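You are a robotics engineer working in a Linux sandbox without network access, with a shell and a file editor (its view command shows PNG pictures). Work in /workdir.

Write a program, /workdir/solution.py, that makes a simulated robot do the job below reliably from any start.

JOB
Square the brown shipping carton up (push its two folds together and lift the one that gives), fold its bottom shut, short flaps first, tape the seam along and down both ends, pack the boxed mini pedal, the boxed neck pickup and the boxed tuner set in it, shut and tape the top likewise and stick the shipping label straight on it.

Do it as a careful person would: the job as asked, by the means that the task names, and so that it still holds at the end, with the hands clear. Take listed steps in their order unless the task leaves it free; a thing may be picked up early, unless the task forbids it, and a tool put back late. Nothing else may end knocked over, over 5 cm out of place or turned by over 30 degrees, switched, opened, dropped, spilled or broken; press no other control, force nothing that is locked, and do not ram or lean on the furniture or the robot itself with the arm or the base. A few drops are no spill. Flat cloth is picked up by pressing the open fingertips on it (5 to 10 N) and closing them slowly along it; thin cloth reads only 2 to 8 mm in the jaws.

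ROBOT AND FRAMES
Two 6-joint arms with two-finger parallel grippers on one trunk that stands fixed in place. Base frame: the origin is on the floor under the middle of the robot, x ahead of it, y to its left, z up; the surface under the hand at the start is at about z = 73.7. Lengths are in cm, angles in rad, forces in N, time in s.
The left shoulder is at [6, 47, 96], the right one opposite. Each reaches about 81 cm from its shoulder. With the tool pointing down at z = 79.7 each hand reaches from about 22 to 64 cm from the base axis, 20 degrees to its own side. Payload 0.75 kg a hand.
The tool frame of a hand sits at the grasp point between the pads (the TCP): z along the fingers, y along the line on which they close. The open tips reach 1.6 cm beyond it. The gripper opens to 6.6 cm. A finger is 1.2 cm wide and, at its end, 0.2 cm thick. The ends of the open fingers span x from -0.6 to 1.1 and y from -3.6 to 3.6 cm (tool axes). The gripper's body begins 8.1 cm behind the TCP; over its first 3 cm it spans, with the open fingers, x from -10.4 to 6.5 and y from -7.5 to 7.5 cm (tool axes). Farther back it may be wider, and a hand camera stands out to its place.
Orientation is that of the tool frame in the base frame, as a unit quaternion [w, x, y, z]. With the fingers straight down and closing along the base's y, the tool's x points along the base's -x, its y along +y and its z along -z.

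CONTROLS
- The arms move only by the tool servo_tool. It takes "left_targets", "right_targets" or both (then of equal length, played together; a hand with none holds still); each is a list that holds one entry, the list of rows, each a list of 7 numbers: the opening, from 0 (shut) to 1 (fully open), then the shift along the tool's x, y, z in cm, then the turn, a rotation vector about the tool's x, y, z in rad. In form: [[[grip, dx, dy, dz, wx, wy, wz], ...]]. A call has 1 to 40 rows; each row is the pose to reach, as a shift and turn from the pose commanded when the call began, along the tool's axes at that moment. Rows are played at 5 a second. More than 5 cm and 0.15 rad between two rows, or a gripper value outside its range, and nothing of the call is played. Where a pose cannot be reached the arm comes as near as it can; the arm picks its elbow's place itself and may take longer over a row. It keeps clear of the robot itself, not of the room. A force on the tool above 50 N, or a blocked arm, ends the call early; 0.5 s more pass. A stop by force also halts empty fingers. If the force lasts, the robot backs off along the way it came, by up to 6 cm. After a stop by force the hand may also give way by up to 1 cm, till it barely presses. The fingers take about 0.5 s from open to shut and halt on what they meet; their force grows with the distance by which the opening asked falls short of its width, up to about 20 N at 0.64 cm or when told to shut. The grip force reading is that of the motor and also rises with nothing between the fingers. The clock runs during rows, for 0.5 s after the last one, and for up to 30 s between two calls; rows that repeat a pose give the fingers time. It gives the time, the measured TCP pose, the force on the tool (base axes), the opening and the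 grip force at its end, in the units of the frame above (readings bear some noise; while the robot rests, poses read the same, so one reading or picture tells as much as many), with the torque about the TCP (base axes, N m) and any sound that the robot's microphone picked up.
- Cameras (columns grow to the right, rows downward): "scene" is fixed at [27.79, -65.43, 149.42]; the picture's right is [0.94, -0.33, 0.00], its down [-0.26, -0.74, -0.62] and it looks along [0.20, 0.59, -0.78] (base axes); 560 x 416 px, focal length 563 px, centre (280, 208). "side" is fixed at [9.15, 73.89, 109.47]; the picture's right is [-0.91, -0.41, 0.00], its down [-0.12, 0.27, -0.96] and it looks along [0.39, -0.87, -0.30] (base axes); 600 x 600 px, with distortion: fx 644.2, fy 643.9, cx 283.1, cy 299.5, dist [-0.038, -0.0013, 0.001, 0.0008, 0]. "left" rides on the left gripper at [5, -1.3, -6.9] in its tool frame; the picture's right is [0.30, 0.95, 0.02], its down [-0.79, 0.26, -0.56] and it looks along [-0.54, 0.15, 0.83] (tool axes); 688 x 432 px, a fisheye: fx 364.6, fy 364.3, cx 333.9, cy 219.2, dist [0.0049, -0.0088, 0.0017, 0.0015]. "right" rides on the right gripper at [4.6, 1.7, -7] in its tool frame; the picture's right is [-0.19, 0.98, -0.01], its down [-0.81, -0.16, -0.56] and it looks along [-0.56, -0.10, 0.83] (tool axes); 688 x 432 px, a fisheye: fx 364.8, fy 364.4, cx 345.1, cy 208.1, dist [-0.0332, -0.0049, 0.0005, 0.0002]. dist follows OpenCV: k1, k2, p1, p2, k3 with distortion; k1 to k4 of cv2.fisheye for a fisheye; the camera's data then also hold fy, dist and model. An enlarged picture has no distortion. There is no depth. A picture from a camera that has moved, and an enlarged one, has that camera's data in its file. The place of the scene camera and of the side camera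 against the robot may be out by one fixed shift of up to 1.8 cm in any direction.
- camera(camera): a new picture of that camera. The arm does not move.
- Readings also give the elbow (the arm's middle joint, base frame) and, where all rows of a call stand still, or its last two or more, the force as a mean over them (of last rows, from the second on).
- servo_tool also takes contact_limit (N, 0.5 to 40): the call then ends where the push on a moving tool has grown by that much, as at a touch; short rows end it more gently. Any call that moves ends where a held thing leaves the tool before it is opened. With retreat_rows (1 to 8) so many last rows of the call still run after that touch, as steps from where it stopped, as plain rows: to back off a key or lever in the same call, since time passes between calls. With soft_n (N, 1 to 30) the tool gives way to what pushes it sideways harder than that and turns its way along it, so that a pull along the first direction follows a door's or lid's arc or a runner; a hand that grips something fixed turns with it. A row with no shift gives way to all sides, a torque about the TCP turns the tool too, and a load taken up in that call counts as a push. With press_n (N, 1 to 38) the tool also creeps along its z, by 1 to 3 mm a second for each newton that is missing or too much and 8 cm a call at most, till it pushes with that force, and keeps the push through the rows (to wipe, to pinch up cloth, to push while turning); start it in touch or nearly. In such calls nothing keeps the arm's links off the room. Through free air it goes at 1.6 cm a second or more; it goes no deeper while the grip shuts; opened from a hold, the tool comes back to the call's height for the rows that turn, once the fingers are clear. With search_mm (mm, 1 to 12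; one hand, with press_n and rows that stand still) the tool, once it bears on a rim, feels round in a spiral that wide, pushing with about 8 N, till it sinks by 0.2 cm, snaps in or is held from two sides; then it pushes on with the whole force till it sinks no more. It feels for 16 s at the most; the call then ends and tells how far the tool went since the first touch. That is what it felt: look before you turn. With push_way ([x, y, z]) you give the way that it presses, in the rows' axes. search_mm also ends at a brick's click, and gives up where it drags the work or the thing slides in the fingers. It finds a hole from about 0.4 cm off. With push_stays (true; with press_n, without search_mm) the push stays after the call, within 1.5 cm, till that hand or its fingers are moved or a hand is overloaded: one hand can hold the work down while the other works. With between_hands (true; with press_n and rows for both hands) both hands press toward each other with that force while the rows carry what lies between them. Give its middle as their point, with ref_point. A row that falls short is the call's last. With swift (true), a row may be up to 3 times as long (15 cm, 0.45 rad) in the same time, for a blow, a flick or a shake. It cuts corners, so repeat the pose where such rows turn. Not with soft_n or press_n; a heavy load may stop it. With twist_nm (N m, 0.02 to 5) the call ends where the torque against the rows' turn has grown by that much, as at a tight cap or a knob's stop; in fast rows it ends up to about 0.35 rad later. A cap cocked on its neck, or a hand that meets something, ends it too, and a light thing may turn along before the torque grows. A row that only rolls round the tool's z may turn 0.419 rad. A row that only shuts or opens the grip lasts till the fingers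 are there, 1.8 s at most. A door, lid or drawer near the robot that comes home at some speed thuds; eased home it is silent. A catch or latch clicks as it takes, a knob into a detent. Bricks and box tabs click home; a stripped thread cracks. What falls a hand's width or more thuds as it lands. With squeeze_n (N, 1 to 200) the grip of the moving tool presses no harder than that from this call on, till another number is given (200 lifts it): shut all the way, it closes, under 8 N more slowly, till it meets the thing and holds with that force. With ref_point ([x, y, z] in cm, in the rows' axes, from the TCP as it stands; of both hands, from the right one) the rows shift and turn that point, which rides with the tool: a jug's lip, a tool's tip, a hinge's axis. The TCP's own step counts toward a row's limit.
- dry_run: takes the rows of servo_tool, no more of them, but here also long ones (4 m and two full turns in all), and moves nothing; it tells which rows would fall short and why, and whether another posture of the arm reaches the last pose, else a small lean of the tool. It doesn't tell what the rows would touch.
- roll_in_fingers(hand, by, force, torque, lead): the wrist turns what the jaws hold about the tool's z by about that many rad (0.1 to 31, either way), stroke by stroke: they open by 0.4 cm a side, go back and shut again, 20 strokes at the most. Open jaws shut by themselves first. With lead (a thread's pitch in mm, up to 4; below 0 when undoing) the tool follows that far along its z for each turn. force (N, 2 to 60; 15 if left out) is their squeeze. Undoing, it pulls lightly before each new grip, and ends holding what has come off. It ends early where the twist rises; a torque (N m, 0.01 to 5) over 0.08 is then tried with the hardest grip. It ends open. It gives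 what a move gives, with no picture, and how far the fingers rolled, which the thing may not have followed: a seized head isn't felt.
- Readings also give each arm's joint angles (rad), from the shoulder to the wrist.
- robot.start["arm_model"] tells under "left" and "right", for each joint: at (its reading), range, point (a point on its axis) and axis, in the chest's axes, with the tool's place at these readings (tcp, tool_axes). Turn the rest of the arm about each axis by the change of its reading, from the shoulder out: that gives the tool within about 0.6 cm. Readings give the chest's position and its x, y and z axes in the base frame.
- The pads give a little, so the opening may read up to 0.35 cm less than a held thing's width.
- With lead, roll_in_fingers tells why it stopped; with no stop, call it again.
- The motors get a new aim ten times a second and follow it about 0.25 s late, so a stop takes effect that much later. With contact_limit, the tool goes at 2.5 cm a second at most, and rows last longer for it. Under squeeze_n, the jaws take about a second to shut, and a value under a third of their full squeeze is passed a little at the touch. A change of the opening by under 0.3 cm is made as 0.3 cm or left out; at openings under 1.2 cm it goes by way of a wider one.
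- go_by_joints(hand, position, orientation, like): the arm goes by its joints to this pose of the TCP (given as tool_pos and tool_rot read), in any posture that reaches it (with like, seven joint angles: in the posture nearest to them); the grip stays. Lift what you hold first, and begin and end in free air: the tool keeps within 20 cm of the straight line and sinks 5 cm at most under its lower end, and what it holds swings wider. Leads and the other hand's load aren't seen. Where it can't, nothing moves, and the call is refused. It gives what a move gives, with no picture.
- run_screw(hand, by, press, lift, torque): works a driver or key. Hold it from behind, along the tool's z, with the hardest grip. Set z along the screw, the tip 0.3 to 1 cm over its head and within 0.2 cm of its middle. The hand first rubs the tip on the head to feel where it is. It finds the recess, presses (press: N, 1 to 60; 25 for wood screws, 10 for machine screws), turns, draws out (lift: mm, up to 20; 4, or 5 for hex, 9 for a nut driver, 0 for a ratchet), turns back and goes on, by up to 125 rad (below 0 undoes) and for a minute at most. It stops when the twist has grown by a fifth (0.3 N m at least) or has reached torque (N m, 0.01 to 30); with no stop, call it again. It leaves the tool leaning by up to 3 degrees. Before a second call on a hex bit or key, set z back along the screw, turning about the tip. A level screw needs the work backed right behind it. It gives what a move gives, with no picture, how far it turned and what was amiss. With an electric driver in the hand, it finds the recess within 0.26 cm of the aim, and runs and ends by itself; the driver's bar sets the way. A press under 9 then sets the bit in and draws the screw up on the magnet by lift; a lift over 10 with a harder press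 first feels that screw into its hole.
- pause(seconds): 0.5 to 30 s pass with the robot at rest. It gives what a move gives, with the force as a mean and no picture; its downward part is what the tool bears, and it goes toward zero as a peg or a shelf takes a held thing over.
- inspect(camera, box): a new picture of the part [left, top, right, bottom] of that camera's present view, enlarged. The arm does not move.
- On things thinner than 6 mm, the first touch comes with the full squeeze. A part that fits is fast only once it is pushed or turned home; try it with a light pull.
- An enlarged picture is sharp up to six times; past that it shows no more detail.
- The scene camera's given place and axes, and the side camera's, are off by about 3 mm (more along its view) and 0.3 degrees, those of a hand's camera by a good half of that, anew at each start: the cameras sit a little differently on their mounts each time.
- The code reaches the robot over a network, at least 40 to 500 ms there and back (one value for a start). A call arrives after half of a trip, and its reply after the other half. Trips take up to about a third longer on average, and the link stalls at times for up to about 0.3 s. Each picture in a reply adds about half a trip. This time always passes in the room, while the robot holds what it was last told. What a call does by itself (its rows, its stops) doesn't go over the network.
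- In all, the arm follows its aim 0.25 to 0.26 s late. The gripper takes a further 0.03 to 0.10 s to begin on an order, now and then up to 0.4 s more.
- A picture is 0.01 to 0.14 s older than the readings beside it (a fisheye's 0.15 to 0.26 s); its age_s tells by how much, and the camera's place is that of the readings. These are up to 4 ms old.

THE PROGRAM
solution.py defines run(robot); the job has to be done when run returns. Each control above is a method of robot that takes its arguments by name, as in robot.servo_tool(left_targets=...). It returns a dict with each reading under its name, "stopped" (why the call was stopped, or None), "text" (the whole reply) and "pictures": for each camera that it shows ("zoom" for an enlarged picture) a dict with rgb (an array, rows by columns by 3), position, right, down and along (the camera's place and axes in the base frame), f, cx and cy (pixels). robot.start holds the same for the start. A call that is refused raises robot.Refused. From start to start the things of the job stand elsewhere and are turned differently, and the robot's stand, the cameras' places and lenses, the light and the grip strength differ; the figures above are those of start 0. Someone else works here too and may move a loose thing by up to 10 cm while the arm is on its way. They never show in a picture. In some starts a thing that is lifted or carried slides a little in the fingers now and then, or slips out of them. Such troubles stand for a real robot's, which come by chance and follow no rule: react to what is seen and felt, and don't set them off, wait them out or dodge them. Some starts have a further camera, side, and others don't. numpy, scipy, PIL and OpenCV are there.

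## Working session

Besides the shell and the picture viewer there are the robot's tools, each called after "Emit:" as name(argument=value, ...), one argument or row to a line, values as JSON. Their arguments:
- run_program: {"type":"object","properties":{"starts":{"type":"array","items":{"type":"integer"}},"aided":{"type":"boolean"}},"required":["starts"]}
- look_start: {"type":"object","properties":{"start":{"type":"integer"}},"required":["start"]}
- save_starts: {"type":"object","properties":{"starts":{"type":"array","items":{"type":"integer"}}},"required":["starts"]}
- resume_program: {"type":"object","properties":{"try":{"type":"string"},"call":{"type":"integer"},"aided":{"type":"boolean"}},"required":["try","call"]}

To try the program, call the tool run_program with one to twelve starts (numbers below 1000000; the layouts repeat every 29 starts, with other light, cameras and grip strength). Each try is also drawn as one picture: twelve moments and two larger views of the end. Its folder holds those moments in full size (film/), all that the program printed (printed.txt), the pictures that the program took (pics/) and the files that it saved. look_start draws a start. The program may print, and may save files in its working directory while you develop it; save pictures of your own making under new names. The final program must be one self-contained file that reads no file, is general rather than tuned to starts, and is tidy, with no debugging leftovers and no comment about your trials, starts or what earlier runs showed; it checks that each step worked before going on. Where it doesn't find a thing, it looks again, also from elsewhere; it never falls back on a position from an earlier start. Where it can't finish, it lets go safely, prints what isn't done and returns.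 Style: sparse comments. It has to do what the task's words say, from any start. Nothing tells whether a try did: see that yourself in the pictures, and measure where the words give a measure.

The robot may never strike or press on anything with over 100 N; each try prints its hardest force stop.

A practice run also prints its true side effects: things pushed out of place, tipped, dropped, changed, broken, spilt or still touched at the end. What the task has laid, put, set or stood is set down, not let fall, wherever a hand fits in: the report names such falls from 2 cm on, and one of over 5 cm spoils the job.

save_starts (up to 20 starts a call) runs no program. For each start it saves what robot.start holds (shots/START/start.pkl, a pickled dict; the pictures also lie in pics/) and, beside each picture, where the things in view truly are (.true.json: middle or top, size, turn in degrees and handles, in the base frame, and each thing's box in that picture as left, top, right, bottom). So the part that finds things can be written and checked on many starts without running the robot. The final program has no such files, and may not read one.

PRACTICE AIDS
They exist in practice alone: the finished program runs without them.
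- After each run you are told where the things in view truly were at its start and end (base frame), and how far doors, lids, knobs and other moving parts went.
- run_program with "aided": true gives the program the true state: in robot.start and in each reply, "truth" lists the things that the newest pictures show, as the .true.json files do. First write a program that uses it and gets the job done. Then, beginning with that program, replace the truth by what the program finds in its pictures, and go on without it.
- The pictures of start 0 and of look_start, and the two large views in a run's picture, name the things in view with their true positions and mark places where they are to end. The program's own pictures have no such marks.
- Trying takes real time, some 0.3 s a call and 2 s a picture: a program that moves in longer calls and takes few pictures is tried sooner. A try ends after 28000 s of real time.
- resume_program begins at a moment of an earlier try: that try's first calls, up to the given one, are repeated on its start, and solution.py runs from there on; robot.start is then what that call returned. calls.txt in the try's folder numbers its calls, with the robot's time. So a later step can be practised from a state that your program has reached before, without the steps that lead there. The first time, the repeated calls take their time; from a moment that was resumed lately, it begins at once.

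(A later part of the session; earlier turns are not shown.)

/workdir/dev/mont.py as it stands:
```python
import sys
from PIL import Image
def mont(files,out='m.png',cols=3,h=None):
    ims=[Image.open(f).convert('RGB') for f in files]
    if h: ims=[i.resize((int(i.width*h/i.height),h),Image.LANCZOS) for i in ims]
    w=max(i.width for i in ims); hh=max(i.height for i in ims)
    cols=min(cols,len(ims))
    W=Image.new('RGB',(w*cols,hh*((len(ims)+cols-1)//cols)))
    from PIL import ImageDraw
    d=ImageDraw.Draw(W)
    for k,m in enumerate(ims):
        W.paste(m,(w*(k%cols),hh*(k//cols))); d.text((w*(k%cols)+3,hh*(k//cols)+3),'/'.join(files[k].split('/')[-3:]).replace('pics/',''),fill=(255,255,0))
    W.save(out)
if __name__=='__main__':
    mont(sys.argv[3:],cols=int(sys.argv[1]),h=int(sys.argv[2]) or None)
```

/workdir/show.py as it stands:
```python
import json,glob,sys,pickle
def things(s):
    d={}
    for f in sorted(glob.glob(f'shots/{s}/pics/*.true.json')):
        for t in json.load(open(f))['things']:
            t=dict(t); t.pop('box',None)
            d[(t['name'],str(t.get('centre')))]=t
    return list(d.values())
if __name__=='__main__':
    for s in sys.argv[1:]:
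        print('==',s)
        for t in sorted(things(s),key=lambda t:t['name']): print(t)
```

View /workdir/m1.png

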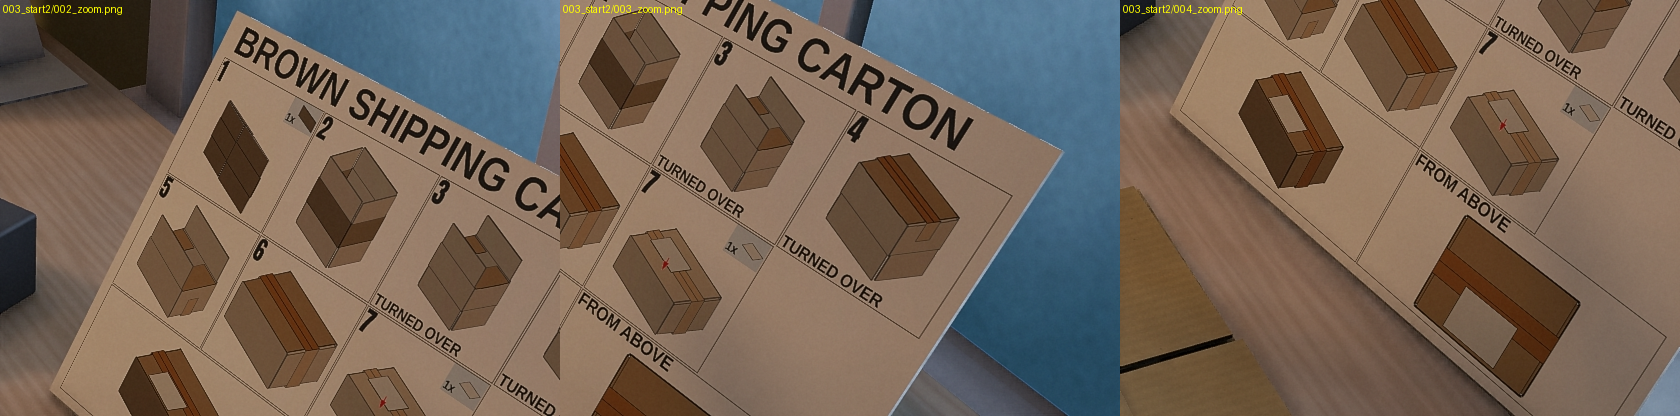

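View /workdir/m.png

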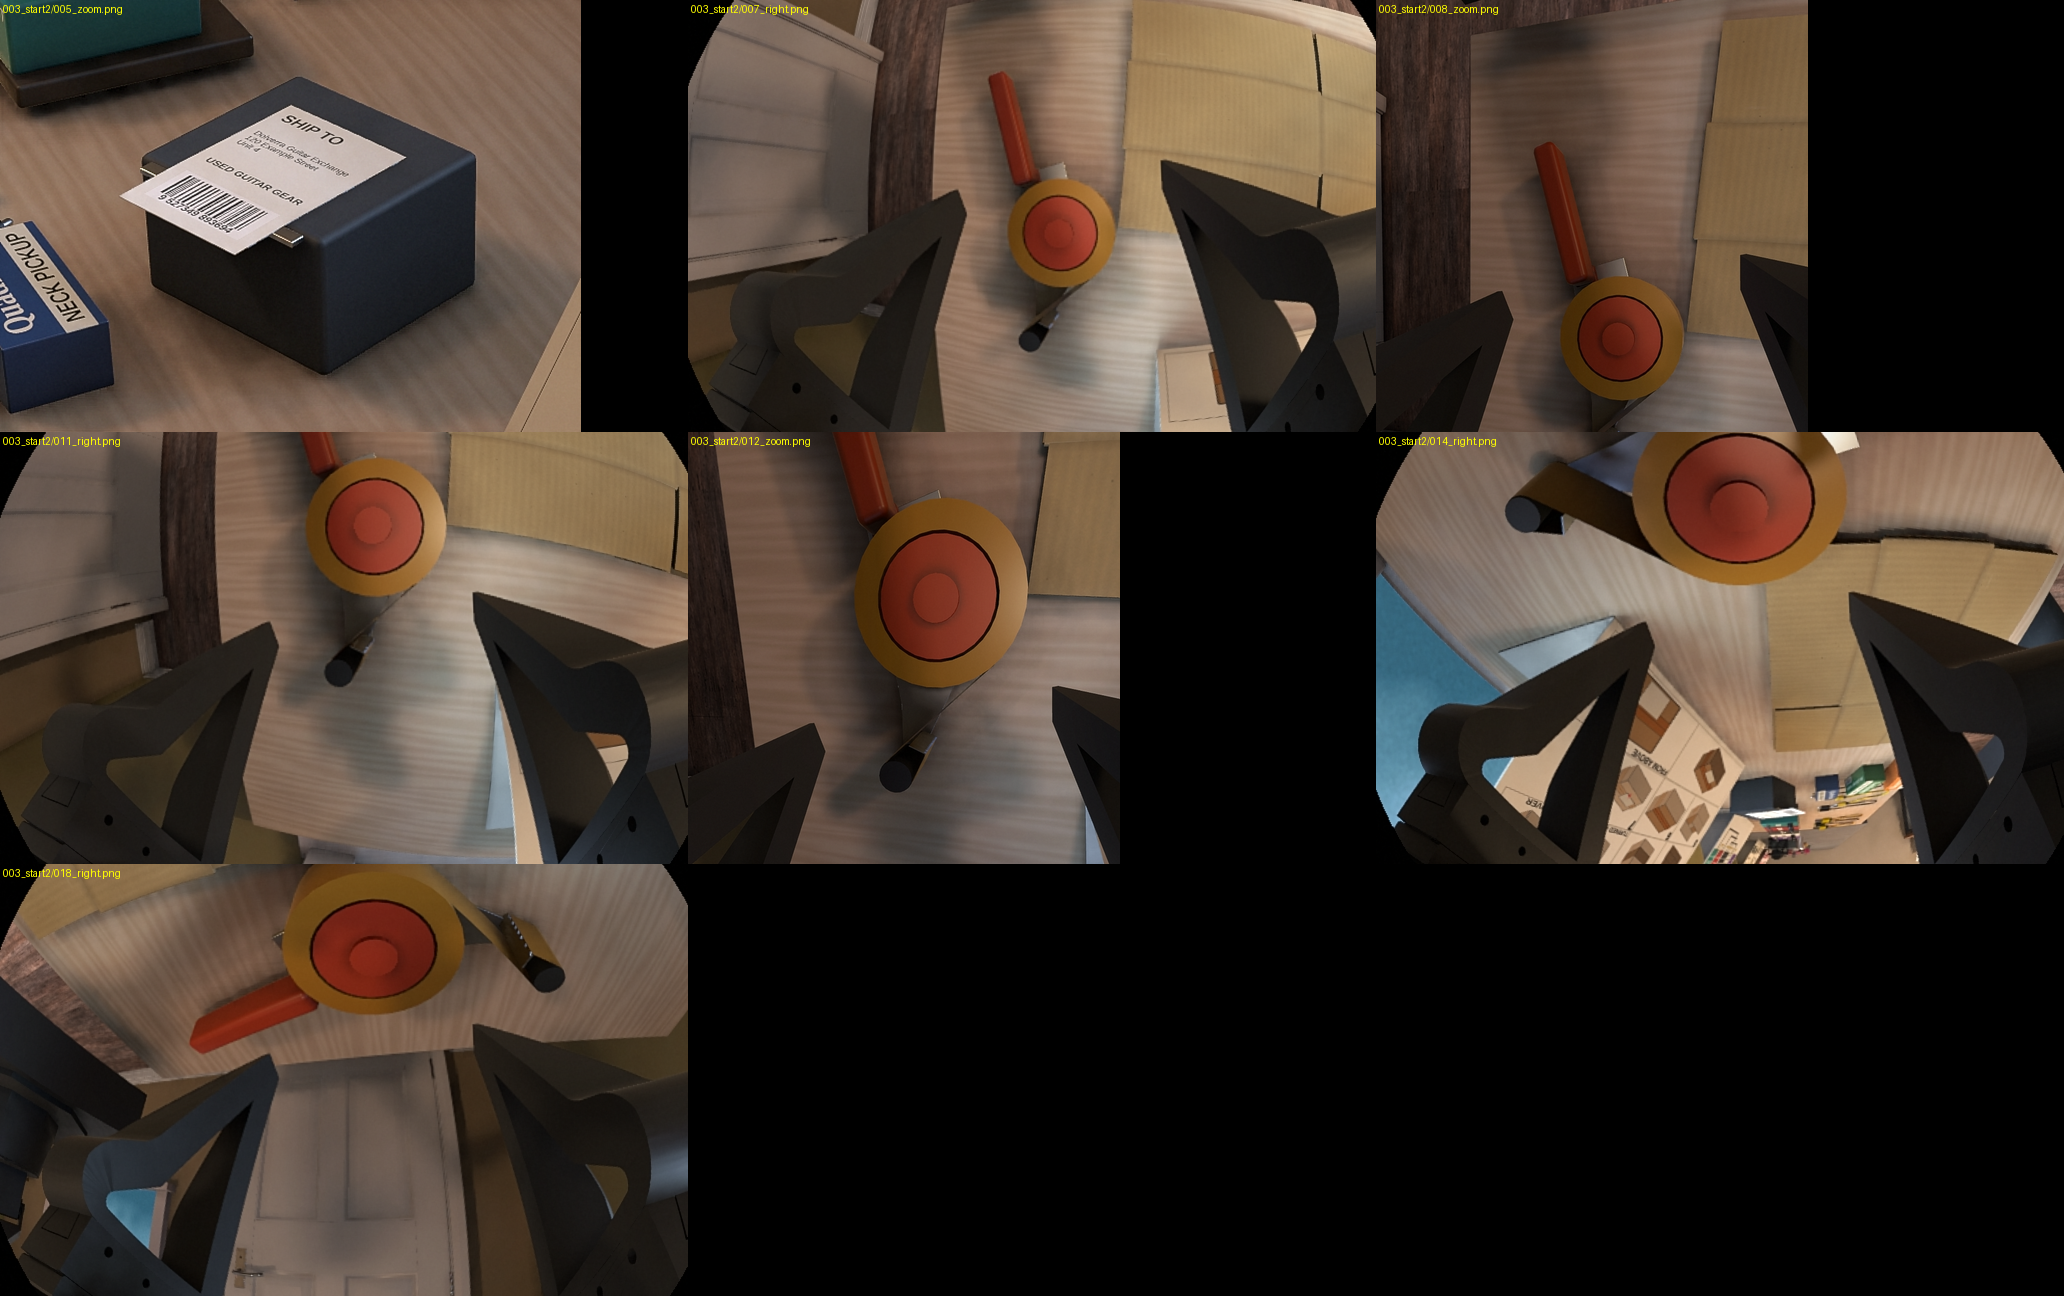

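```bash
cd /workdir; cat > dev/cam0.py <<'E'
import numpy as np, cv2, json
from PIL import Image
class Cam:
    def __init__(s,d):
        s.p=np.array(d['position'],float)
        R=np.array([d['right'],d['down'],d['along']],float).T
        u,_,v=np.linalg.svd(R); s.R=u@v
        s.f=np.array([d['f'],d.get('fy',d['f'])]); s.c=np.array([d['cx'],d['cy']])
        s.model=d.get('model'); s.dist=np.array(d.get('dist',[0,0,0,0,0]),float); s.rgb=d.get('rgb')
    def proj(s,P):
        X=(np.asarray(P,float)-s.p)@s.R
        if s.model=='fisheye':
            r=np.hypot(X[...,0],X[...,1])+1e-12; t=np.arctan2(r,X[...,2]); k=s.dist
            td=t*(1+k[0]*t**2+k[1]*t**4+k[2]*t**6+k[3]*t**8)
            xy=X[...,:2]*(td/r)[...,None]
        else:
            xy=X[...,:2]/X[...,2:]
            if s.model:
                k1,k2,p1,p2,k3=s.dist; x,y=xy[...,0],xy[...,1]; r2=x*x+y*y; g=1+k1*r2+k2*r2*r2
                xy=np.stack([x*g+2*p1*x*y+p2*(r2+2*x*x),y*g+p1*(r2+2*y*y)+2*p2*x*y],-1)
        return xy*s.f+s.c
    def ray(s,uv):
        xy=(np.asarray(uv,float)-s.c)/s.f
        if s.model=='fisheye':
            td=np.linalg.norm(xy,axis=-1)+1e-12; t=td.copy(); k=s.dist
            for _ in range(8): t=td/(1+k[0]*t**2+k[1]*t**4+k[2]*t**6+k[3]*t**8)
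            d=np.concatenate([xy*(np.sin(t)/td)[...,None],np.cos(t)[...,None]],-1)
        else:
            u=xy.copy()
            if s.model:
                for _ in range(6):
                    r2=(u*u).sum(-1,keepdims=True); u=xy/(1+s.dist[0]*r2+s.dist[1]*r2*r2)
            d=np.concatenate([u,np.ones(u.shape[:-1]+(1,))],-1)
        return d@s.R.T
    def onz(s,uv,z):
        d=s.ray(uv); return s.p+d*((z-s.p[2])/d[...,2:])
def load(base):
    base=base.replace('.png','')
    d=json.load(open(base+'.json')); d['rgb']=np.array(Image.open(base+'.png').convert('RGB')); return Cam(d)
E
python3 - <<'E'
import sys; sys.path.insert(0,'dev')
from cam0 import *
from show import things
import pickle
ims=[]
for s in range(20):
    d=pickle.load(open(f'shots/{s}/start.pkl','rb'))
    print(s,[(k,list(map(float,np.round(v['position']))),v['f']) for k,v in d['pictures'].items() if k in('scene','side')])
for s in [0,2,3,5]:
    T={t['name']:t for t in things(s)}
    ins=T['brown shipping carton inside']; a=np.radians(ins['yaw']+90); z=ins['top'][2]-8.9
    ex=np.array([np.cos(a),np.sin(a),0]); ey=np.array([-np.sin(a),np.cos(a),0]); c=np.array([*ins['top'][:2],z])+4.45*ex
    polys=[[c+13.6*ex+12*ey+[0,0,.8],c-13.6*ex+12*ey+[0,0,.8],c-13.6*ex-29*ey+[0,0,1.3],c+13.6*ex-29*ey+[0,0,1.3]]]
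    for n,t in T.items():
        if 'boxed' in n or n=='shipping label':
            a=np.radians(t['yaw']); ex=np.array([np.cos(a),np.sin(a),0]); ey=np.array([-np.sin(a),np.cos(a),0]); c=np.array(t['centre']); L,W,H=np.array(t['size'])/2
            polys.append([c+i*L*ex+j*W*ey+[0,0,H] for i,j in[(1,1),(1,-1),(-1,-1),(-1,1)]])
    row=[]
    for k in['scene','right','left']:
        C=load(f'shots/{s}/pics/000_{k}'); im=C.rgb.copy()
        for P in polys:
            P=np.array(P); Q=np.concatenate([np.linspace(P[i],P[(i+1)%4],12) for i in range(4)])
            cv2.polylines(im,[np.round((C.proj(Q)-.5)*16).astype(np.int32)],True,(0,255,255),1,cv2.LINE_AA,4)
        row.append(im[:416])
    ims.append(np.hstack(row))
Image.fromarray(np.vstack(ims)).save('m.png')
E
```

```text
0 [('scene', [28.0, -65.0, 149.0], 563.3), ('side', [9.0, 74.0, 109.0], 644.2)]
1 [('scene', [26.0, 49.0, 158.0], 417.5), ('side', [30.0, -84.0, 123.0], 507.6)]
2 [('scene', [13.0, -71.0, 142.0], 441.1), ('side', [8.0, 74.0, 112.0], 655.3)]
3 [('scene', [56.0, -68.0, 138.0], 475.0), ('side', [32.0, 151.0, 125.0], 759.4)]
4 [('scene', [34.0, 54.0, 130.0], 539.1), ('side', [-12.0, -110.0, 137.0], 782.4)]
5 [('scene', [31.0, -71.0, 142.0], 539.7), ('side', [-18.0, 49.0, 114.0], 674.8)]
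6 [('scene', [10.0, 93.0, 150.0], 571.5), ('side', [16.0, -92.0, 105.0], 536.8)]
7 [('scene', [-2.0, 47.0, 155.0], 469.4), ('side', [9.0, -107.0, 131.0], 782.4)]
8 [('scene', [37.0, -73.0, 146.0], 490.4), ('side', [-8.0, -143.0, 154.0], 767.0)]
9 [('scene', [33.0, -77.0, 142.0], 389.6), ('side', [-8.0, 99.0, 129.0], 588.4)]
10 [('scene', [22.0, -57.0, 161.0], 571.5), ('side', [11.0, 75.0, 114.0], 782.4)]
11 [('scene', [15.0, -68.0, 147.0], 571.5), ('side', [4.0, 67.0, 117.0], 782.4)]
12 [('scene', [5.0, -69.0, 183.0], 571.5), ('side', [21.0, -79.0, 117.0], 531.7)]
13 [('scene', [22.0, -101.0, 174.0], 571.5), ('side', [-1.0, -82.0, 117.0], 562.7)]
14 [('scene', [-11.0, 35.0, 150.0], 489.0), ('side', [26.0, -87.0, 118.0], 585.2)]
15 [('scene', [34.0, -72.0, 142.0], 524.5), ('side', [-38.0, -126.0, 155.0], 782.4)]
16 [('scene', [44.0, 59.0, 142.0], 549.4), ('side', [9.0, -72.0, 112.0], 598.3)]
17 [('scene', [-3.0, -107.0, 218.0], 571.5), ('side', [24.0, -95.0, 106.0], 515.7)]
18 [('scene', [18.0, 65.0, 137.0], 507.3), ('side', [-20.0, 134.0, 147.0], 782.4)]
19 [('scene', [-10.0, 49.0, 133.0], 571.5), ('side', [28.0, -80.0, 122.0], 526.3)]
```

View /workdir/m.png

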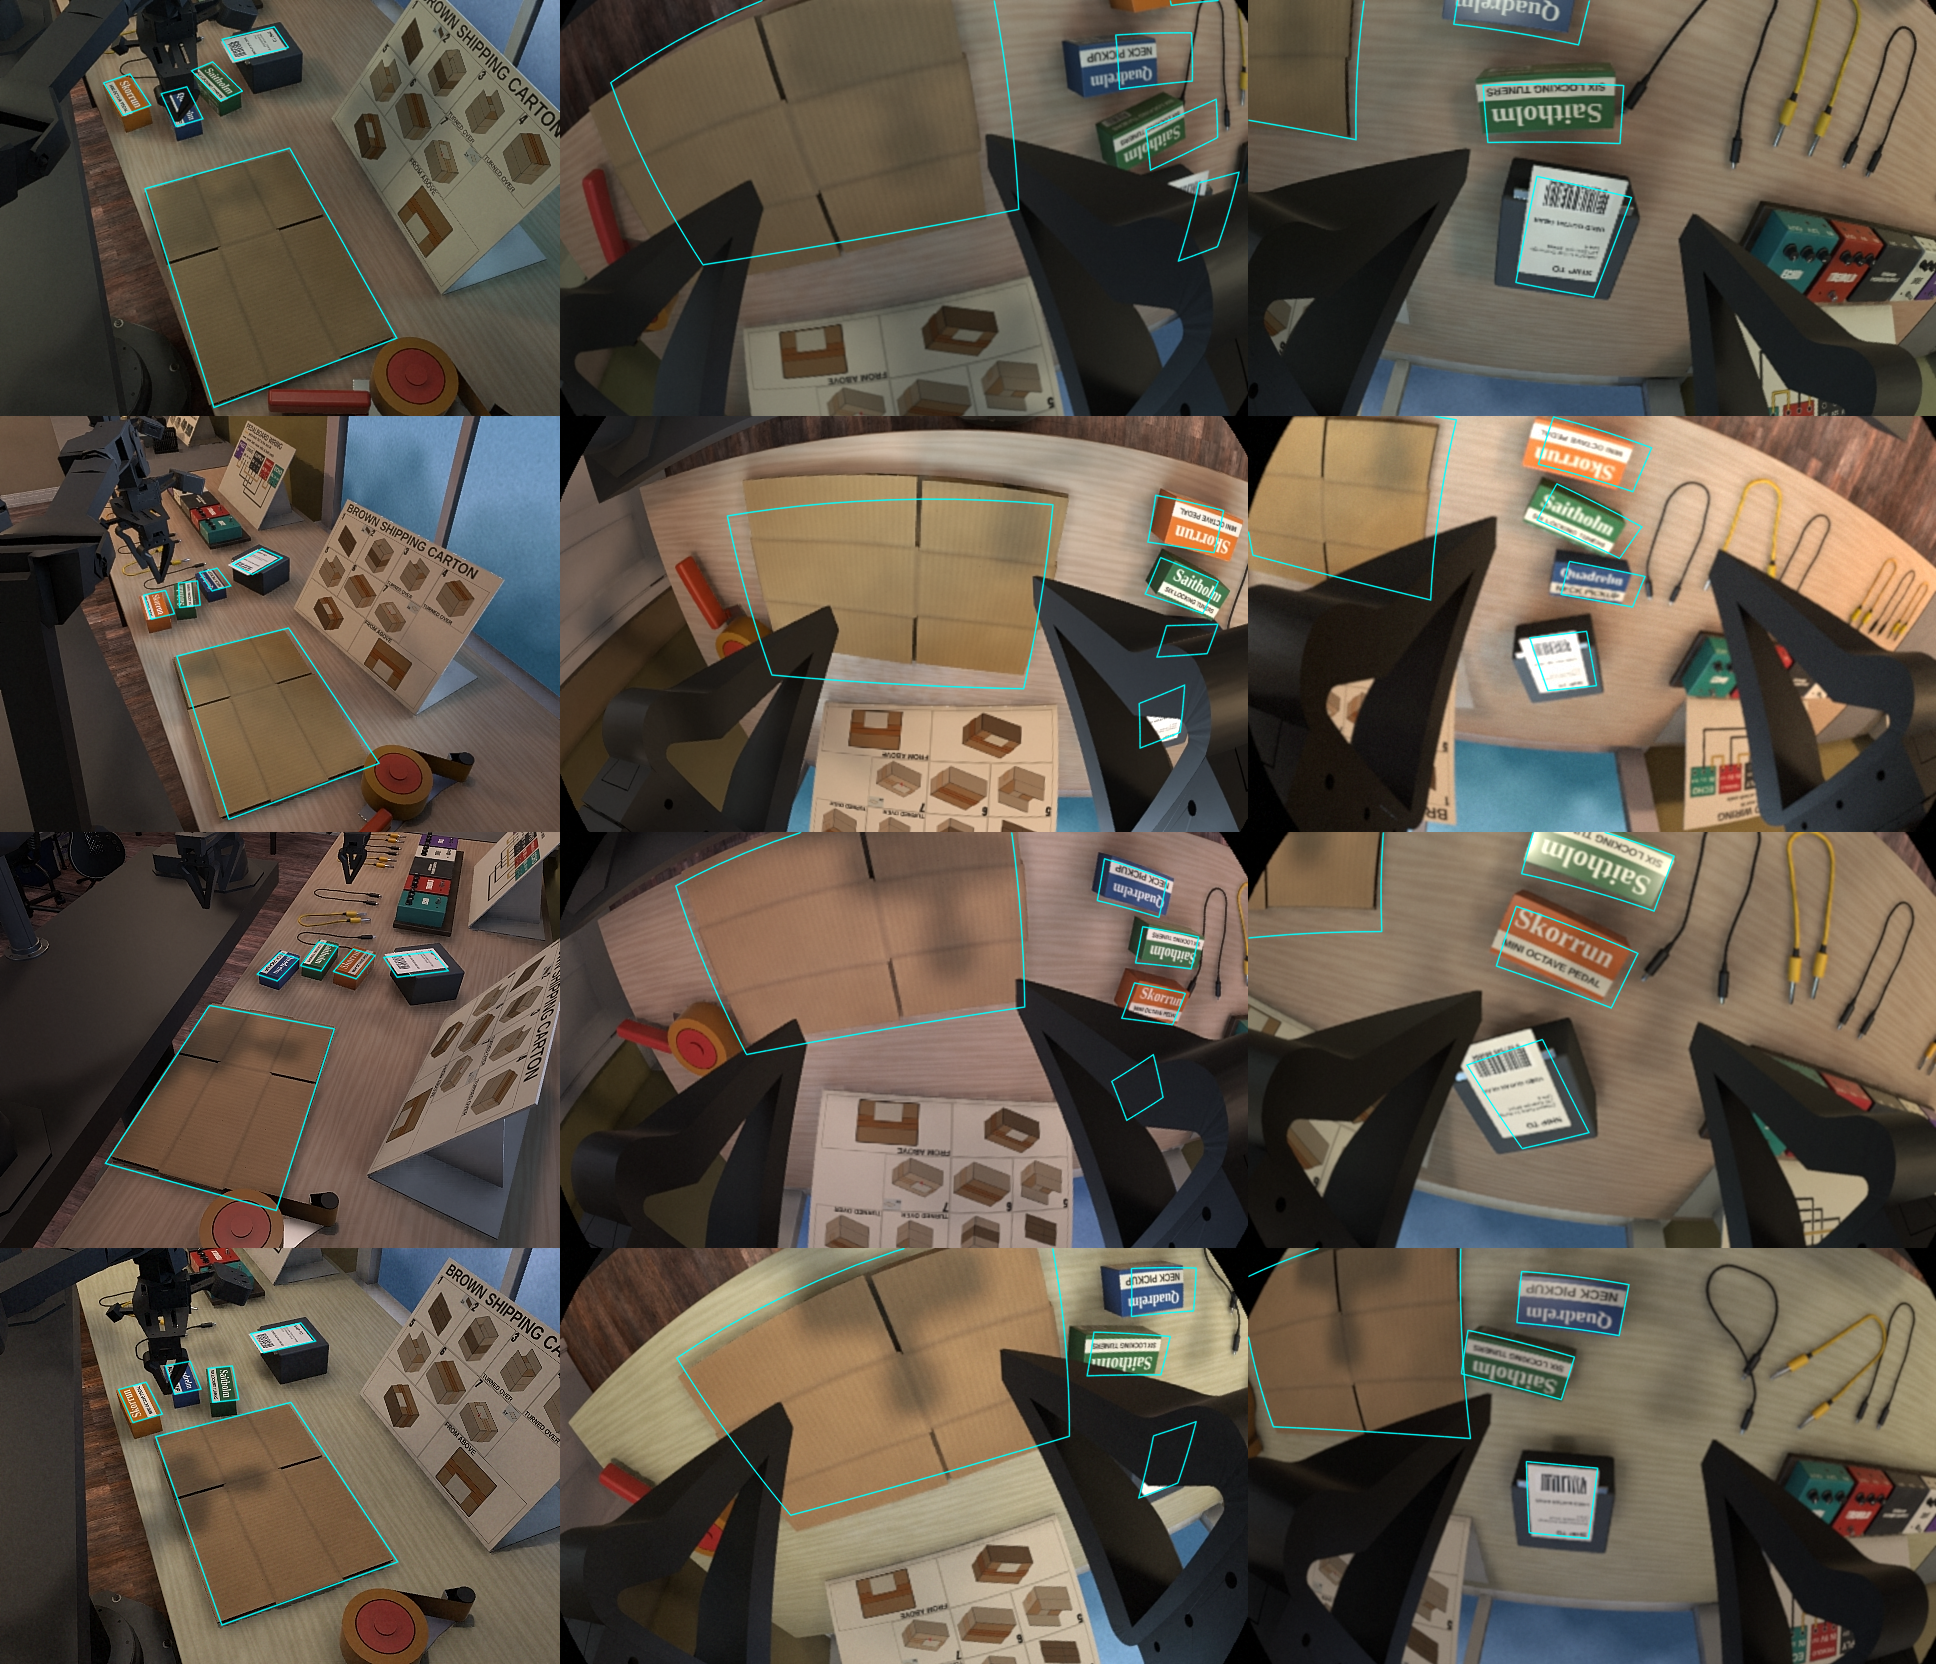

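```bash
cd /workdir; cat > dev/lib1.py <<'E'
import numpy as np, cv2, json, pickle
from scipy.spatial.transform import Rotation as Rot
np.set_printoptions(precision=2,suppress=True,linewidth=200)
rad=np.radians
def V(*a): return np.array(a,float)
def unit(v): return v/np.linalg.norm(v)
def quat_R(q): return Rot.from_quat([q[1],q[2],q[3],q[0]]).as_matrix()
def rv(w): return Rot.from_rotvec(w).as_matrix()
def lg(R): return Rot.from_matrix(R).as_rotvec()
def Rz(a): c,s=np.cos(a),np.sin(a); return np.array([[c,-s,0],[s,c,0],[0,0,1.]])
def Ry(a): c,s=np.cos(a),np.sin(a); return np.array([[c,0,s],[0,1.,0],[-s,0,c]])
def Rx(a): c,s=np.cos(a),np.sin(a); return np.array([[1.,0,0],[0,c,-s],[0,s,c]])
DOWN=np.array([[-1.,0,0],[0,1,0],[0,0,-1]])
M0=np.array([[0,0,1.],[0,1,0],[-1,0,0]])
UP=V(0,0,1)
def frame(z,x=None,y=None):
    z=unit(V(*z))
    if x is not None: x=V(*x); x=unit(x-z*(x@z)); y=np.cross(z,x)
    else: y=V(*y); y=unit(y-z*(y@z)); x=np.cross(y,z)
    return np.array([x,y,z]).T
SH={'left':V(6,47,96),'right':V(6,-47,96)}
SG={'left':V(-1,1,1,-1,1,-1),'right':np.ones(6)}
LO=V(-3.054,-1.815,0.035,-3.054,-1.8326,-3.054); HI=V(3.054,1.2217,3.1067,3.054,2.199,3.054)
def fk(h,q,full=False):
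    A=Rz(q[0])@Ry(q[1]); e=SH[h]+A@V(5.955,0,30); Bm=A@Ry(q[2]-np.pi/2); w=e+Bm@V(30,0,0)
    R=Bm@Rx(q[3])@Ry(q[4])@Rx(q[5])@M0
    return (w+20*R[:,2],R,e,w) if full else (w+20*R[:,2],R)
def ik(h,p,R,flip=False):
    w=p-20*R[:,2]-SH[h]; r=np.hypot(w[0],w[1]); d=np.hypot(r,w[2]); L=np.hypot(5.955,30); o=np.arctan2(5.955,30)
    if d>L+30-1e-3: return None
    q1=np.arctan2(w[1],w[0]); a=np.arccos((L*L+d*d-900)/(2*L*d)); b=np.arccos((L*L+900-d*d)/(60*L))
    q2=np.arctan2(r,w[2])-a-o; q3=np.pi-b+o
    W=(Rz(q1)@Ry(q2+q3-np.pi/2)).T@R@M0.T
    q5=np.arccos(np.clip(W[0,0],-1,1)); s=-1 if flip else 1
    return V(q1,q2,q3,np.arctan2(s*W[1,0],-s*W[2,0]),s*q5,np.arctan2(s*W[0,1],s*W[0,2]))
class B:
    def __init__(s,robot):
        s.r=robot; s.last=robot.start; s.T={}; s.note(robot.start)
        s.p={};s.R={};s.g={}
        if 'left_tool_pos' not in s.last: s.last=robot.pause(seconds=0.5)
        for h in('left','right'):
            s.sync(h); s.g[h]=0. if s.last[h+'_finger_force']>3 else min(1,s.last[h+'_finger_gap']/6.6)
    def note(s,r):
        for t in r.get('truth',[]): s.T[t['name'].replace('brown shipping carton ','')]=t
        return r
    def mp(s,h): return np.array(s.last[h+'_tool_pos'])
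    def mR(s,h): return quat_R(s.last[h+'_tool_rot'])
    def q(s,h): return np.delete(s.last[h+'_joint angles'],2)*SG[h]
    def sync(s,h): s.p[h]=s.mp(h); s.R[h]=s.mR(h)
    def cam(s,c,box=None):
        r=s.note(s.r.camera(camera=c) if box is None else s.r.inspect(camera=c,box=[int(x) for x in box]))
        return list(r['pictures'].values())[0]
    def go(s,step=3,rstep=0.12,hold=0,left=None,right=None,**kw):
        paths={h:P if isinstance(P,list) else [P] for h,P in(('left',left),('right',right)) if P is not None}
        cur={h:(s.p[h],s.R[h],s.g[h]) for h in paths}; rows={h:[] for h in paths}
        for k in range(max(len(P) for P in paths.values())):
            tg={}; n=1
            for h,P in paths.items():
                w=list(P[min(k,len(P)-1)])+[None]*2
                tg[h]=tuple(cur[h][i] if w[i] is None else (np.array(w[i],float) if i<2 else w[i]) for i in range(3))
                n=int(max(n,np.ceil(np.linalg.norm(tg[h][0]-cur[h][0])/step-1e-6),np.ceil(np.linalg.norm(lg(cur[h][1].T@tg[h][1]))/rstep-1e-6)))
            for h in paths:
                w=lg(cur[h][1].T@tg[h][1])
                rows[h]+=[(cur[h][0]+(tg[h][0]-cur[h][0])*(i+1)/n,cur[h][1]@rv(w*(i+1)/n),tg[h][2]) for i in range(n)]
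            cur=tg
        for h in rows: rows[h]+=[rows[h][-1]]*hold
        N=len(rows[h])
        for i in range(0,N,40):
            a={h+'_targets':[[[float(x) for x in (g,*(s.R[h].T@(p-s.p[h])),*lg(s.R[h].T@R))] for p,R,g in rows[h][i:i+40]]] for h in rows}
            s.last=s.note(s.r.servo_tool(**a,**kw))
            for h in rows: s.p[h],s.R[h],s.g[h]=rows[h][min(N,i+40)-1]
            extra=[l for l in s.last['text'].split('\n') if not l.startswith(('left_','right_','clock','chest','left joints','right joints'))]
            if extra: print('  !',extra)
            if s.last['stopped']:
                print('  STOP',s.last['stopped'])
                for h in rows: s.sync(h)
                return False
        return True
    def st(s,tag,*hs):
        for h in hs: print(f"{tag} t={s.last['clock']} {h} p={s.mp(h)} err={s.mp(h)-s.p[h]} rerr={np.degrees(lg(s.mR(h)@s.R[h].T)).round(1)} F={s.last[h+'_contact_force']} M={s.last[h+'_moment']} gap={s.last[h+'_finger_gap']} gf={s.last[h+'_finger_force']}")
    def carton(s,tag=''):
        c=s.T.get('brown shipping carton',{})
        print(tag,'carton',c.get('centre'),c.get('yaw'),c.get('tilt'),' '.join(''.join(w[0] for w in n.split())+'=%d'%t['now'] for n,t in sorted(s.T.items()) if 'now' in t))
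E
cat dev/lib1.py > solution.py; cat >> solution.py <<'E'
def run(robot):
    b=B(robot); h='right'
    for k in ('left','right'):
        p,R=fk(k,b.q(k)); print(p-b.mp(k),lg(R@b.mR(k).T),ik(k,b.mp(k),b.mR(k))-b.q(k))
    print(robot.dry_run(right_targets=[[[1,0,0,0,0,0,0]]])['text'])
    print(robot.dry_run(right_targets=[[[1,-10,0,0,0,0,0],[1,-50,0,0,0,0,0]]])['text'])
    b.go(left=([33,20,92],Rz(rad(114))@DOWN,1)); b.st('a','left')
    b.cam('side',[130,30,450,350])
    b.go(left=(None,None,0),hold=3); b.st('a','left')
    b.cam('side',[130,30,450,350])
    b.go(left=(None,Rz(rad(24))@DOWN,0)); b.st('a','left')
    b.cam('side',[130,30,450,350]); b.cam('left')
    b.go(right=([30,-48,80],DOWN,0)); b.st('over',h)
    for z in [78,77,76,75.5,75,74.5,74,73.5,73,74,75,76,78]:
        b.go(right=([30,-48,z],),hold=2); b.st('z%.1f'%z,h)
    b.go(right=([30,-48,72],),step=0.4,contact_limit=6); b.st('touch',h)
    b.go(right=(b.p[h]+V(0,0,0),),hold=2); b.st('same',h)
    b.go(right=(b.p[h]+V(0,0,5),)); b.st('up',h)
    for d in [V(5,0,0),V(-5,0,0),V(0,5,0),V(0,-5,0),V(0,0,5),V(0,0,-5)]:
        b.go(right=(b.p[h]+d,)); b.st(str(d),h)
E
```

```text
(no output)
```

Emit:
run_program(
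  starts=[0],
  aided=true,
)

```text
start 0: the program ran to its end; ended at 39 s after 32 calls; force stops 4, the hardest at 99 N; side effects: none; picture: runs/004_start0/film.png
truly, at the start (base frame, cm): brown shipping carton middle [40.6, -9.1, 73.9], turned -88.0 degrees; boxed mini pedal middle [27.8, 24.4, 75.8], turned -79.0 degrees; brown shipping carton inside top [36.1, -9.2, 82.6], turned -88.0 degrees; boxed neck pickup middle [37.1, 18.2, 75.5], turned -86.0 degrees; boxed tuner set middle [45.3, 23.0, 75.6], turned -74.0 degrees; shipping label middle [54.8, 27.2, 81.2], turned -87.0 degrees; brown shipping carton left bottom flap middle [31.5, -5.8, 74.6], turned to 0.0 degrees (shut 90.0, open 0.0); power plug middle [43.6, 30.7, 74.2], turned -105.0 degrees; brown shipping carton left wall middle [40.5, -5.6, 74.6], turned to 2.0 degrees (shut 90.0, open 0.0); brown shipping carton front bottom flap middle [31.2, -9.4, 73.9], turned to 0.0 degrees (shut 90.0, open 0.0); label feeder middle [57.4, 27.3, 77.5], turned -87.0 degrees; power lead middle [35.0, 37.4, 74.0]; brown shipping carton left top flap middle [49.4, -5.3, 74.6], turned to 0.0 degrees (shut 90.0, open 0.0); brown shipping carton front top flap middle [49.9, -8.8, 73.9], turned to 0.0 degrees (shut 90.0, open 0.0); power plug middle [45.9, 42.8, 74.2], turned -71.0 degrees; brown shipping carton back bottom flap middle [31.7, -26.3, 74.9], turned to 0.0 degrees (shut 90.0, open 0.0)
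truly, at the end (base frame, cm): brown shipping carton middle [40.6, -9.1, 73.9], turned -88.0 degrees; boxed mini pedal middle [27.8, 24.4, 75.8], turned -79.0 degrees; brown shipping carton inside top [36.1, -9.2, 82.6], turned -88.0 degrees; boxed neck pickup middle [37.1, 18.2, 75.5], turned -86.0 degrees; boxed tuner set middle [45.3, 23.0, 75.6], turned -74.0 degrees; shipping label middle [54.8, 27.2, 81.2], turned -87.0 degrees; brown shipping carton right bottom flap middle [32.2, -29.8, 74.2], turned to -0.0 degrees (shut 90.0, open 0.0); power plug middle [43.6, 30.7, 74.2], turned -105.0 degrees; brown shipping carton back bottom flap middle [31.7, -26.3, 74.9], turned to 0.0 degrees (shut 90.0, open 0.0); brown shipping carton right wall middle [41.2, -29.6, 74.2], turned to 2.0 degrees (shut 90.0, open 0.0); red tape gun middle [50.1, -44.4, 76.6], turned -20.0 degrees; power lead middle [35.0, 37.4, 74.0]; brown shipping carton back wall middle [41.1, -26.0, 74.9], turned to 178.0 degrees (shut 90.0, open 0.0); brown shipping carton right top flap middle [50.2, -29.3, 74.2], turned to -0.0 degrees (shut 90.0, open 0.0); label feeder middle [57.4, 27.3, 77.5], turned -87.0 degrees; brown shipping carton left bottom flap middle [31.5, -5.8, 74.6], turned to 0.0 degrees (shut 90.0, open 0.0)
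truly, parts that move: brown shipping carton left bottom flap turns from 90 (shut) to 0 (open) degrees: 0 at the start, 0 to 0 on the way, 0 at the end; brown shipping carton left wall turns from 90 (shut) to 0 (open) degrees: 2 at the start, 2 to 2 on the way, 2 at the end; brown shipping carton front bottom flap turns from 90 (shut) to 0 (open) degrees: 0 at the start, 0 to 0 on the way, 0 at the end; brown shipping carton left top flap turns from 90 (shut) to 0 (open) degrees: 0 at the start, 0 to 0 on the way, 0 at the end; brown shipping carton front top flap turns from 90 (shut) to 0 (open) degrees: 0 at the start, 0 to 0 on the way, 0 at the end; brown shipping carton back bottom flap turns from 90 (shut) to 0 (open) degrees: 0 at the start, 0 to 0 on the way, 0 at the end; brown shipping carton right bottom flap turns from 90 (shut) to 0 (open) degrees: -0 at the start, -0 to -0 on the way, -0 at the end; brown shipping carton right wall turns from 90 (shut) to 0 (open) degrees: 2 at the start, 2 to 2 on the way, 2 at the end
 0.2] F=[-6.7, 6.7, 20.5] M=[0.05, 0.39, 0.03] gap=0.0 gf=0.0
  ! ['stops so far: 4, the hardest at 99 N']
z76.0 t=27.8 right p=[ 29.61 -47.95  75.63] err=[-0.39  0.05 -0.37] rerr=[0.  0.7 0. ] F=[-0.4, 0.9, -8.5] M=[-0.03, -0.3, -0.09] gap=0.0 gf=0.1
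  ! ['stops so far: 4, the hardest at 99 N']
z78.0 t=29.1 right p=[ 29.53 -47.95  77.67] err=[-0.47  0.05 -0.33] rerr=[0.1 0.9 0. ] F=[-1.7, 0.3, -8.1] M=[0.02, -0.29, -0.08] gap=0.0 gf=0.0
  ! ['stops so far: 4, the hardest at 99 N', "stopped in row 3 (right hand): the force on the tool changed by as much as was asked; the commanded pose now lies on the row's line, as far along as the tool got"]
  STOP stopped in row 3 (right hand): the force on the tool changed by as much as was asked; the commanded pose now lies on the row's line, as far along as the tool got
touch t=30.3 right p=[ 29.49 -47.99  77.41] err=[0. 0. 0.] rerr=[0. 0. 0.] F=[0.7, -0.8, -5.8] M=[0.05, -0.32, -0.09] gap=0.0 gf=0.1
  ! ['stops so far: 4, the hardest at 99 N']
same t=31.5 right p=[ 29.49 -47.99  77.41] err=[0. 0. 0.] rerr=[0.  0.1 0. ] F=[0.0, -0.2, -6.2] M=[0.02, -0.31, -0.11] gap=0.0 gf=0.1
  ! ['stops so far: 4, the hardest at 99 N']
up t=32.6 right p=[ 29.07 -47.93  82.16] err=[-0.42  0.06 -0.25] rerr=[0.  0.5 0. ] F=[-2.0, -1.4, -8.3] M=[0.05, -0.28, -0.08] gap=0.0 gf=0.1
  ! ['stops so far: 4, the hardest at 99 N']
[5. 0. 0.] t=33.6 right p=[ 34.21 -48.04  82.76] err=[-0.28 -0.05  0.35] rerr=[-0.  -0.5 -0. ] F=[-9.0, 0.0, 0.7] M=[0.03, -0.26, -0.07] gap=0.0 gf=0.1
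  ! ['stops so far: 4, the hardest at 99 N']
[-5.  0.  0.] t=34.6 right p=[ 29.7  -47.85  82.5 ] err=[0.21 0.14 0.09] rerr=[-0.   0.1  0.1] F=[8.3, 0.6, -3.5] M=[0.01, 0.29, 0.0] gap=0.0 gf=0.1
  ! ['stops so far: 4, the hardest at 99 N']
[0. 5. 0.] t=35.6 right p=[ 29.39 -43.14  82.5 ] err=[-0.1  -0.15  0.09] rerr=[-0.2  0.2  0. ] F=[1.9, -0.4, -6.2] M=[0.05, -0.04, -0.08] gap=0.0 gf=0.1
  ! ['stops so far: 4, the hardest at 99 N']
[ 0. -5.  0.] t=36.6 right p=[ 29.69 -47.84  82.59] err=[0.2  0.15 0.18] rerr=[-0.1 -0.2  0.1] F=[4.0, 0.1, -5.1] M=[-0.09, -0.23, 0.03] gap=0.0 gf=0.0
  ! ['stops so far: 4, the hardest at 99 N']
[0. 0. 5.] t=37.7 right p=[ 29.04 -47.84  87.19] err=[-0.45  0.15 -0.22] rerr=[-0.   0.5  0.2] F=[0.3, 0.2, -7.7] M=[0.02, -0.24, -0.03] gap=0.0 gf=0.1
  ! ['stops so far: 4, the hardest at 99 N']
[ 0.  0. -5.] t=38.7 right p=[ 29.85 -47.96  83.1 ] err=[0.36 0.03 0.69] rerr=[-0.1 -0.8  0.1] F=[1.6, 0.0, 4.1] M=[-0.06, 0.22, 0.05] gap=0.0 gf=0.0
```

```bash
cd /workdir; grep -v "stops so far" runs/004_start0/printed.txt | cut -c1-420 | head -32; P=runs/004_start0/pics; python3 dev/mont.py 4 500 $(ls $P/*.png | tail -n 4)
```

```text
[ 0.01 -0.   -0.01] [-0.  0.  0.] [-0. -0.  0.  0. -0.  0.]
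[ 0.   -0.02  0.01] [ 0.  0. -0.] [ 0.  0. -0. -0.  0.  0.]
every row is in reach
right hand would fall short: row 1, 2 (row 1: the arm is stretched; short by 1.1 cm and 0.0 rad; no clear posture reaches the last pose from here)
a t=4.2 left p=[33.18 20.03 91.73] err=[ 0.18  0.03 -0.27] rerr=[ 0.7  0.2 -0.2] F=[8.2, -7.8, -0.2] M=[0.14, 0.24, 0.01] gap=6.6 gf=0.1
a t=6.2 left p=[33.2  19.98 91.69] err=[ 0.2  -0.02 -0.31] rerr=[ 0.5  0.1 -0. ] F=[6.5, -5.7, -1.7] M=[-0.06, 0.06, -0.01] gap=0.0 gf=14.9
a t=9.8 left p=[33.18 19.99 91.62] err=[ 0.18 -0.01 -0.38] rerr=[0.6 0.  0.6] F=[7.2, -7.1, -1.0] M=[0.05, 0.17, 0.03] gap=0.0 gf=14.8
over t=14.0 right p=[ 30.18 -47.39  80.25] err=[0.18 0.61 0.25] rerr=[ 1.  -0.5 -0.1] F=[2.6, 0.0, 4.9] M=[-0.03, 0.25, 0.05] gap=0.0 gf=15.5
z78.0 t=15.2 right p=[ 30.23 -47.43  78.15] err=[0.23 0.57 0.15] rerr=[ 1.  -0.5 -0.2] F=[2.3, -1.2, 5.0] M=[0.0, 0.3, 0.04] gap=0.0 gf=15.9
z77.0 t=16.4 right p=[ 30.18 -47.46  77.17] err=[0.18 0.54 0.17] rerr=[ 1.  -0.5 -0.1] F=[1.8, -0.2, 4.5] M=[-0.03, 0.22, 0.07] gap=0.0 gf=15.4
z76.0 t=17.7 right p=[ 30.19 -47.44  76.18] err=[0.19 0.56 0.18] rerr=[ 1.  -0.3 -0.2] F=[2.3, 0.5, 4.6] M=[0.0, 0.33, 0.08] gap=0.0 gf=15.6
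z75.5 t=18.9 right p=[ 30.18 -47.46  75.63] err=[0.18 0.54 0.13] rerr=[ 1.  -0.2 -0.5] F=[0.2, -1.5, 4.0] M=[0.0, 0.12, 0.09] gap=0.0 gf=15.3
z75.0 t=20.1 right p=[ 30.13 -47.47  75.31] err=[0.13 0.53 0.31] rerr=[ 1.  -0.2 -0.3] F=[-3.0, -0.6, 17.8] M=[-0.06, 0.28, 0.08] gap=0.0 gf=15.6
z74.5 t=21.4 right p=[ 30.15 -47.49  75.29] err=[0.15 0.51 0.79] rerr=[ 1.  -0.5 -0.3] F=[-11.6, -1.2, 47.4] M=[-0.07, 0.49, 0.06] gap=0.0 gf=15.6
  STOP stopped in row 2 (right hand): the force on the tool passed its limit at 64 N (the readings are from after the stop); the commanded pose is now the measured one
z74.0 t=22.3 right p=[ 30.11 -47.38  75.3 ] err=[0. 0. 0.] rerr=[0. 0. 0.] F=[-0.7, 1.6, 4.0] M=[0.07, -0.03, -0.11] gap=0.0 gf=0.1
  STOP stopped in row 3 (right hand): the force on the tool passed its limit at 93 N (the readings are from after the stop); the commanded pose is now the measured one
z73.5 t=23.3 right p=[ 29.99 -47.36  75.32] err=[0. 0. 0.] rerr=[0. 0. 0.] F=[-6.2, -0.1, 0.7] M=[0.0, -0.3, -0.11] gap=0.0 gf=0.1
  STOP stopped in row 2 (right hand): the force on the tool passed its limit at 99 N (the readings are from after the stop); the commanded pose is now the measured one
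z73.0 t=24.3 right p=[ 29.91 -47.33  75.32] err=[0. 0. 0.] rerr=[0. 0. 0.] F=[-4.6, 1.0, 2.2] M=[0.02, -0.13, 0.0] gap=0.0 gf=0.0
  STOP stopped in row 3 (right hand): the force on the tool passed its limit at 72 N (the readings are from after the stop); the commanded pose is now the measured one
z74.0 t=25.4 right p=[ 29.86 -47.52  75.3 ] err=[0. 0. 0.] rerr=[0. 0. 0.] F=[-2.1, -0.3, 7.3] M=[0.03, 0.28, -0.09] gap=0.0 gf=0.0
z75.0 t=26.6 right p=[ 29.86 -47.51  75.29] err=[-0.14  0.49  0.29] rerr=[-0.  -0.   0.2] F=[-6.7, 6.7, 20.5] M=[0.05, 0.39, 0.03] gap=0.0 gf=0.0
z76.0 t=27.8 right p=[ 29.61 -47.95  75.63] err=[-0.39  0.05 -0.37] rerr=[0.  0.7 0. ] F=[-0.4, 0.9, -8.5] M=[-0.03, -0.3, -0.09] gap=0.0 gf=0.1
z78.0 t=29.1 right p=[ 29.53 -47.95  77.67] err=[-0.47  0.05 -0.33] rerr=[0.1 0.9 0. ] F=[-1.7, 0.3, -8.1] M=[0.02, -0.29, -0.08] gap=0.0 gf=0.0
  STOP stopped in row 3 (right hand): the force on the tool changed by as much as was asked; the commanded pose now lies on the row's line, as far along as the tool got
touch t=30.3 right p=[ 29.49 -47.99  77.41] err=[0. 0. 0.] rerr=[0. 0. 0.] F=[0.7, -0.8, -5.8] M=[0.05, -0.32, -0.09] gap=0.0 gf=0.1
same t=31.5 right p=[ 29.49 -47.99  77.41] err=[0. 0. 0.] rerr=[0.  0.1 0. ] F=[0.0, -0.2, -6.2] M=[0.02, -0.31, -0.11] gap=0.0 gf=0.1
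up t=32.6 right p=[ 29.07 -47.93  82.16] err=[-0.42  0.06 -0.25] rerr=[0.  0.5 0. ] F=[-2.0, -1.4, -8.3] M=[0.05, -0.28, -0.08] gap=0.0 gf=0.1
[5. 0. 0.] t=33.6 right p=[ 34.21 -48.04  82.76] err=[-0.28 -0.05  0.35] rerr=[-0.  -0.5 -0. ] F=[-9.0, 0.0, 0.7] M=[0.03, -0.26, -0.07] gap=0.0 gf=0.1
[-5.  0.  0.] t=34.6 right p=[ 29.7  -47.85  82.5 ] err=[0.21 0.14 0.09] rerr=[-0.   0.1  0.1] F=[8.3, 0.6, -3.5] M=[0.01, 0.29, 0.0] gap=0.0 gf=0.1
[0. 5. 0.] t=35.6 right p=[ 29.39 -43.14  82.5 ] err=[-0.1  -0.15  0.09] rerr=[-0.2  0.2  0. ] F=[1.9, -0.4, -6.2] M=[0.05, -0.04, -0.08] gap=0.0 gf=0.1
```

View /workdir/m.png

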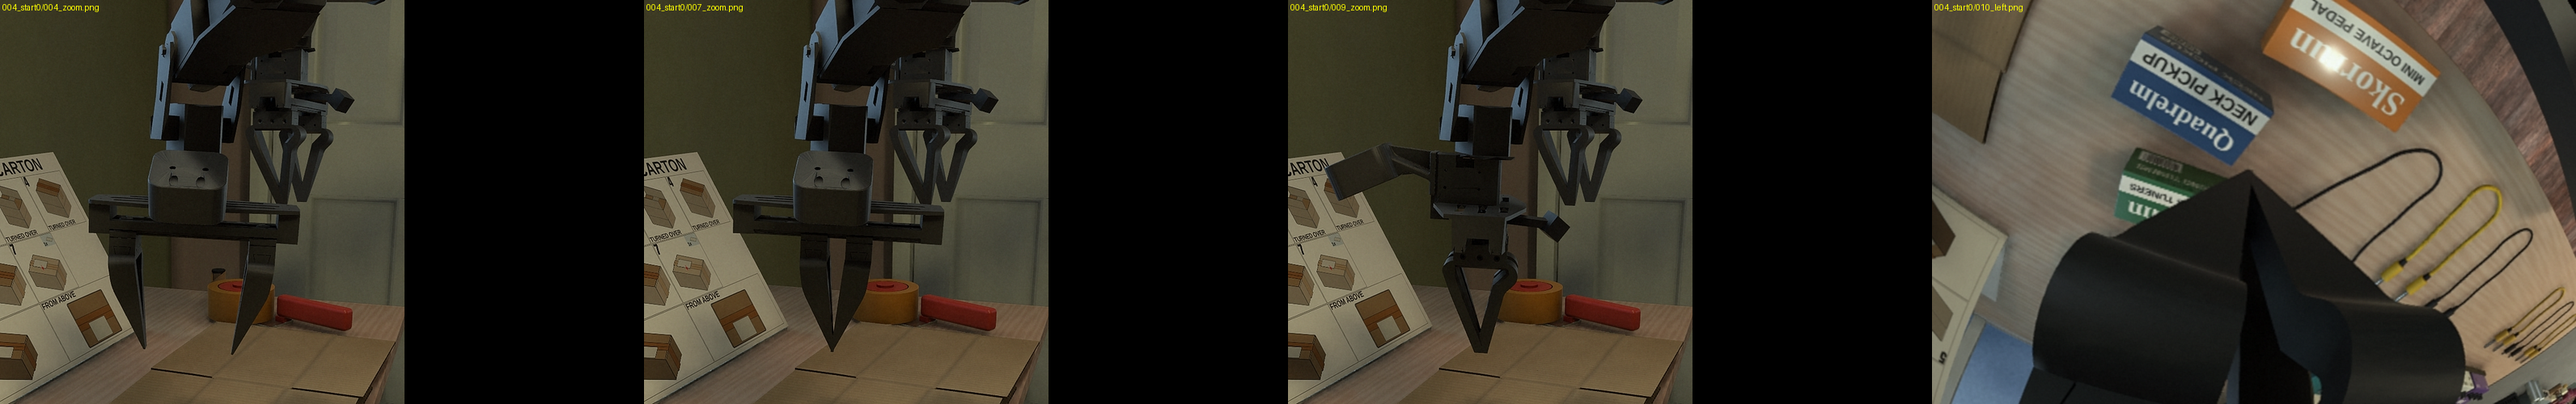

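```bash
cd /workdir; python3 dev/mont.py 4 450 $(for i in 1 4 6 12 13 14 16 19; do echo shots/$i/pics/000_side.png; done)
```

```text
(no output)
```

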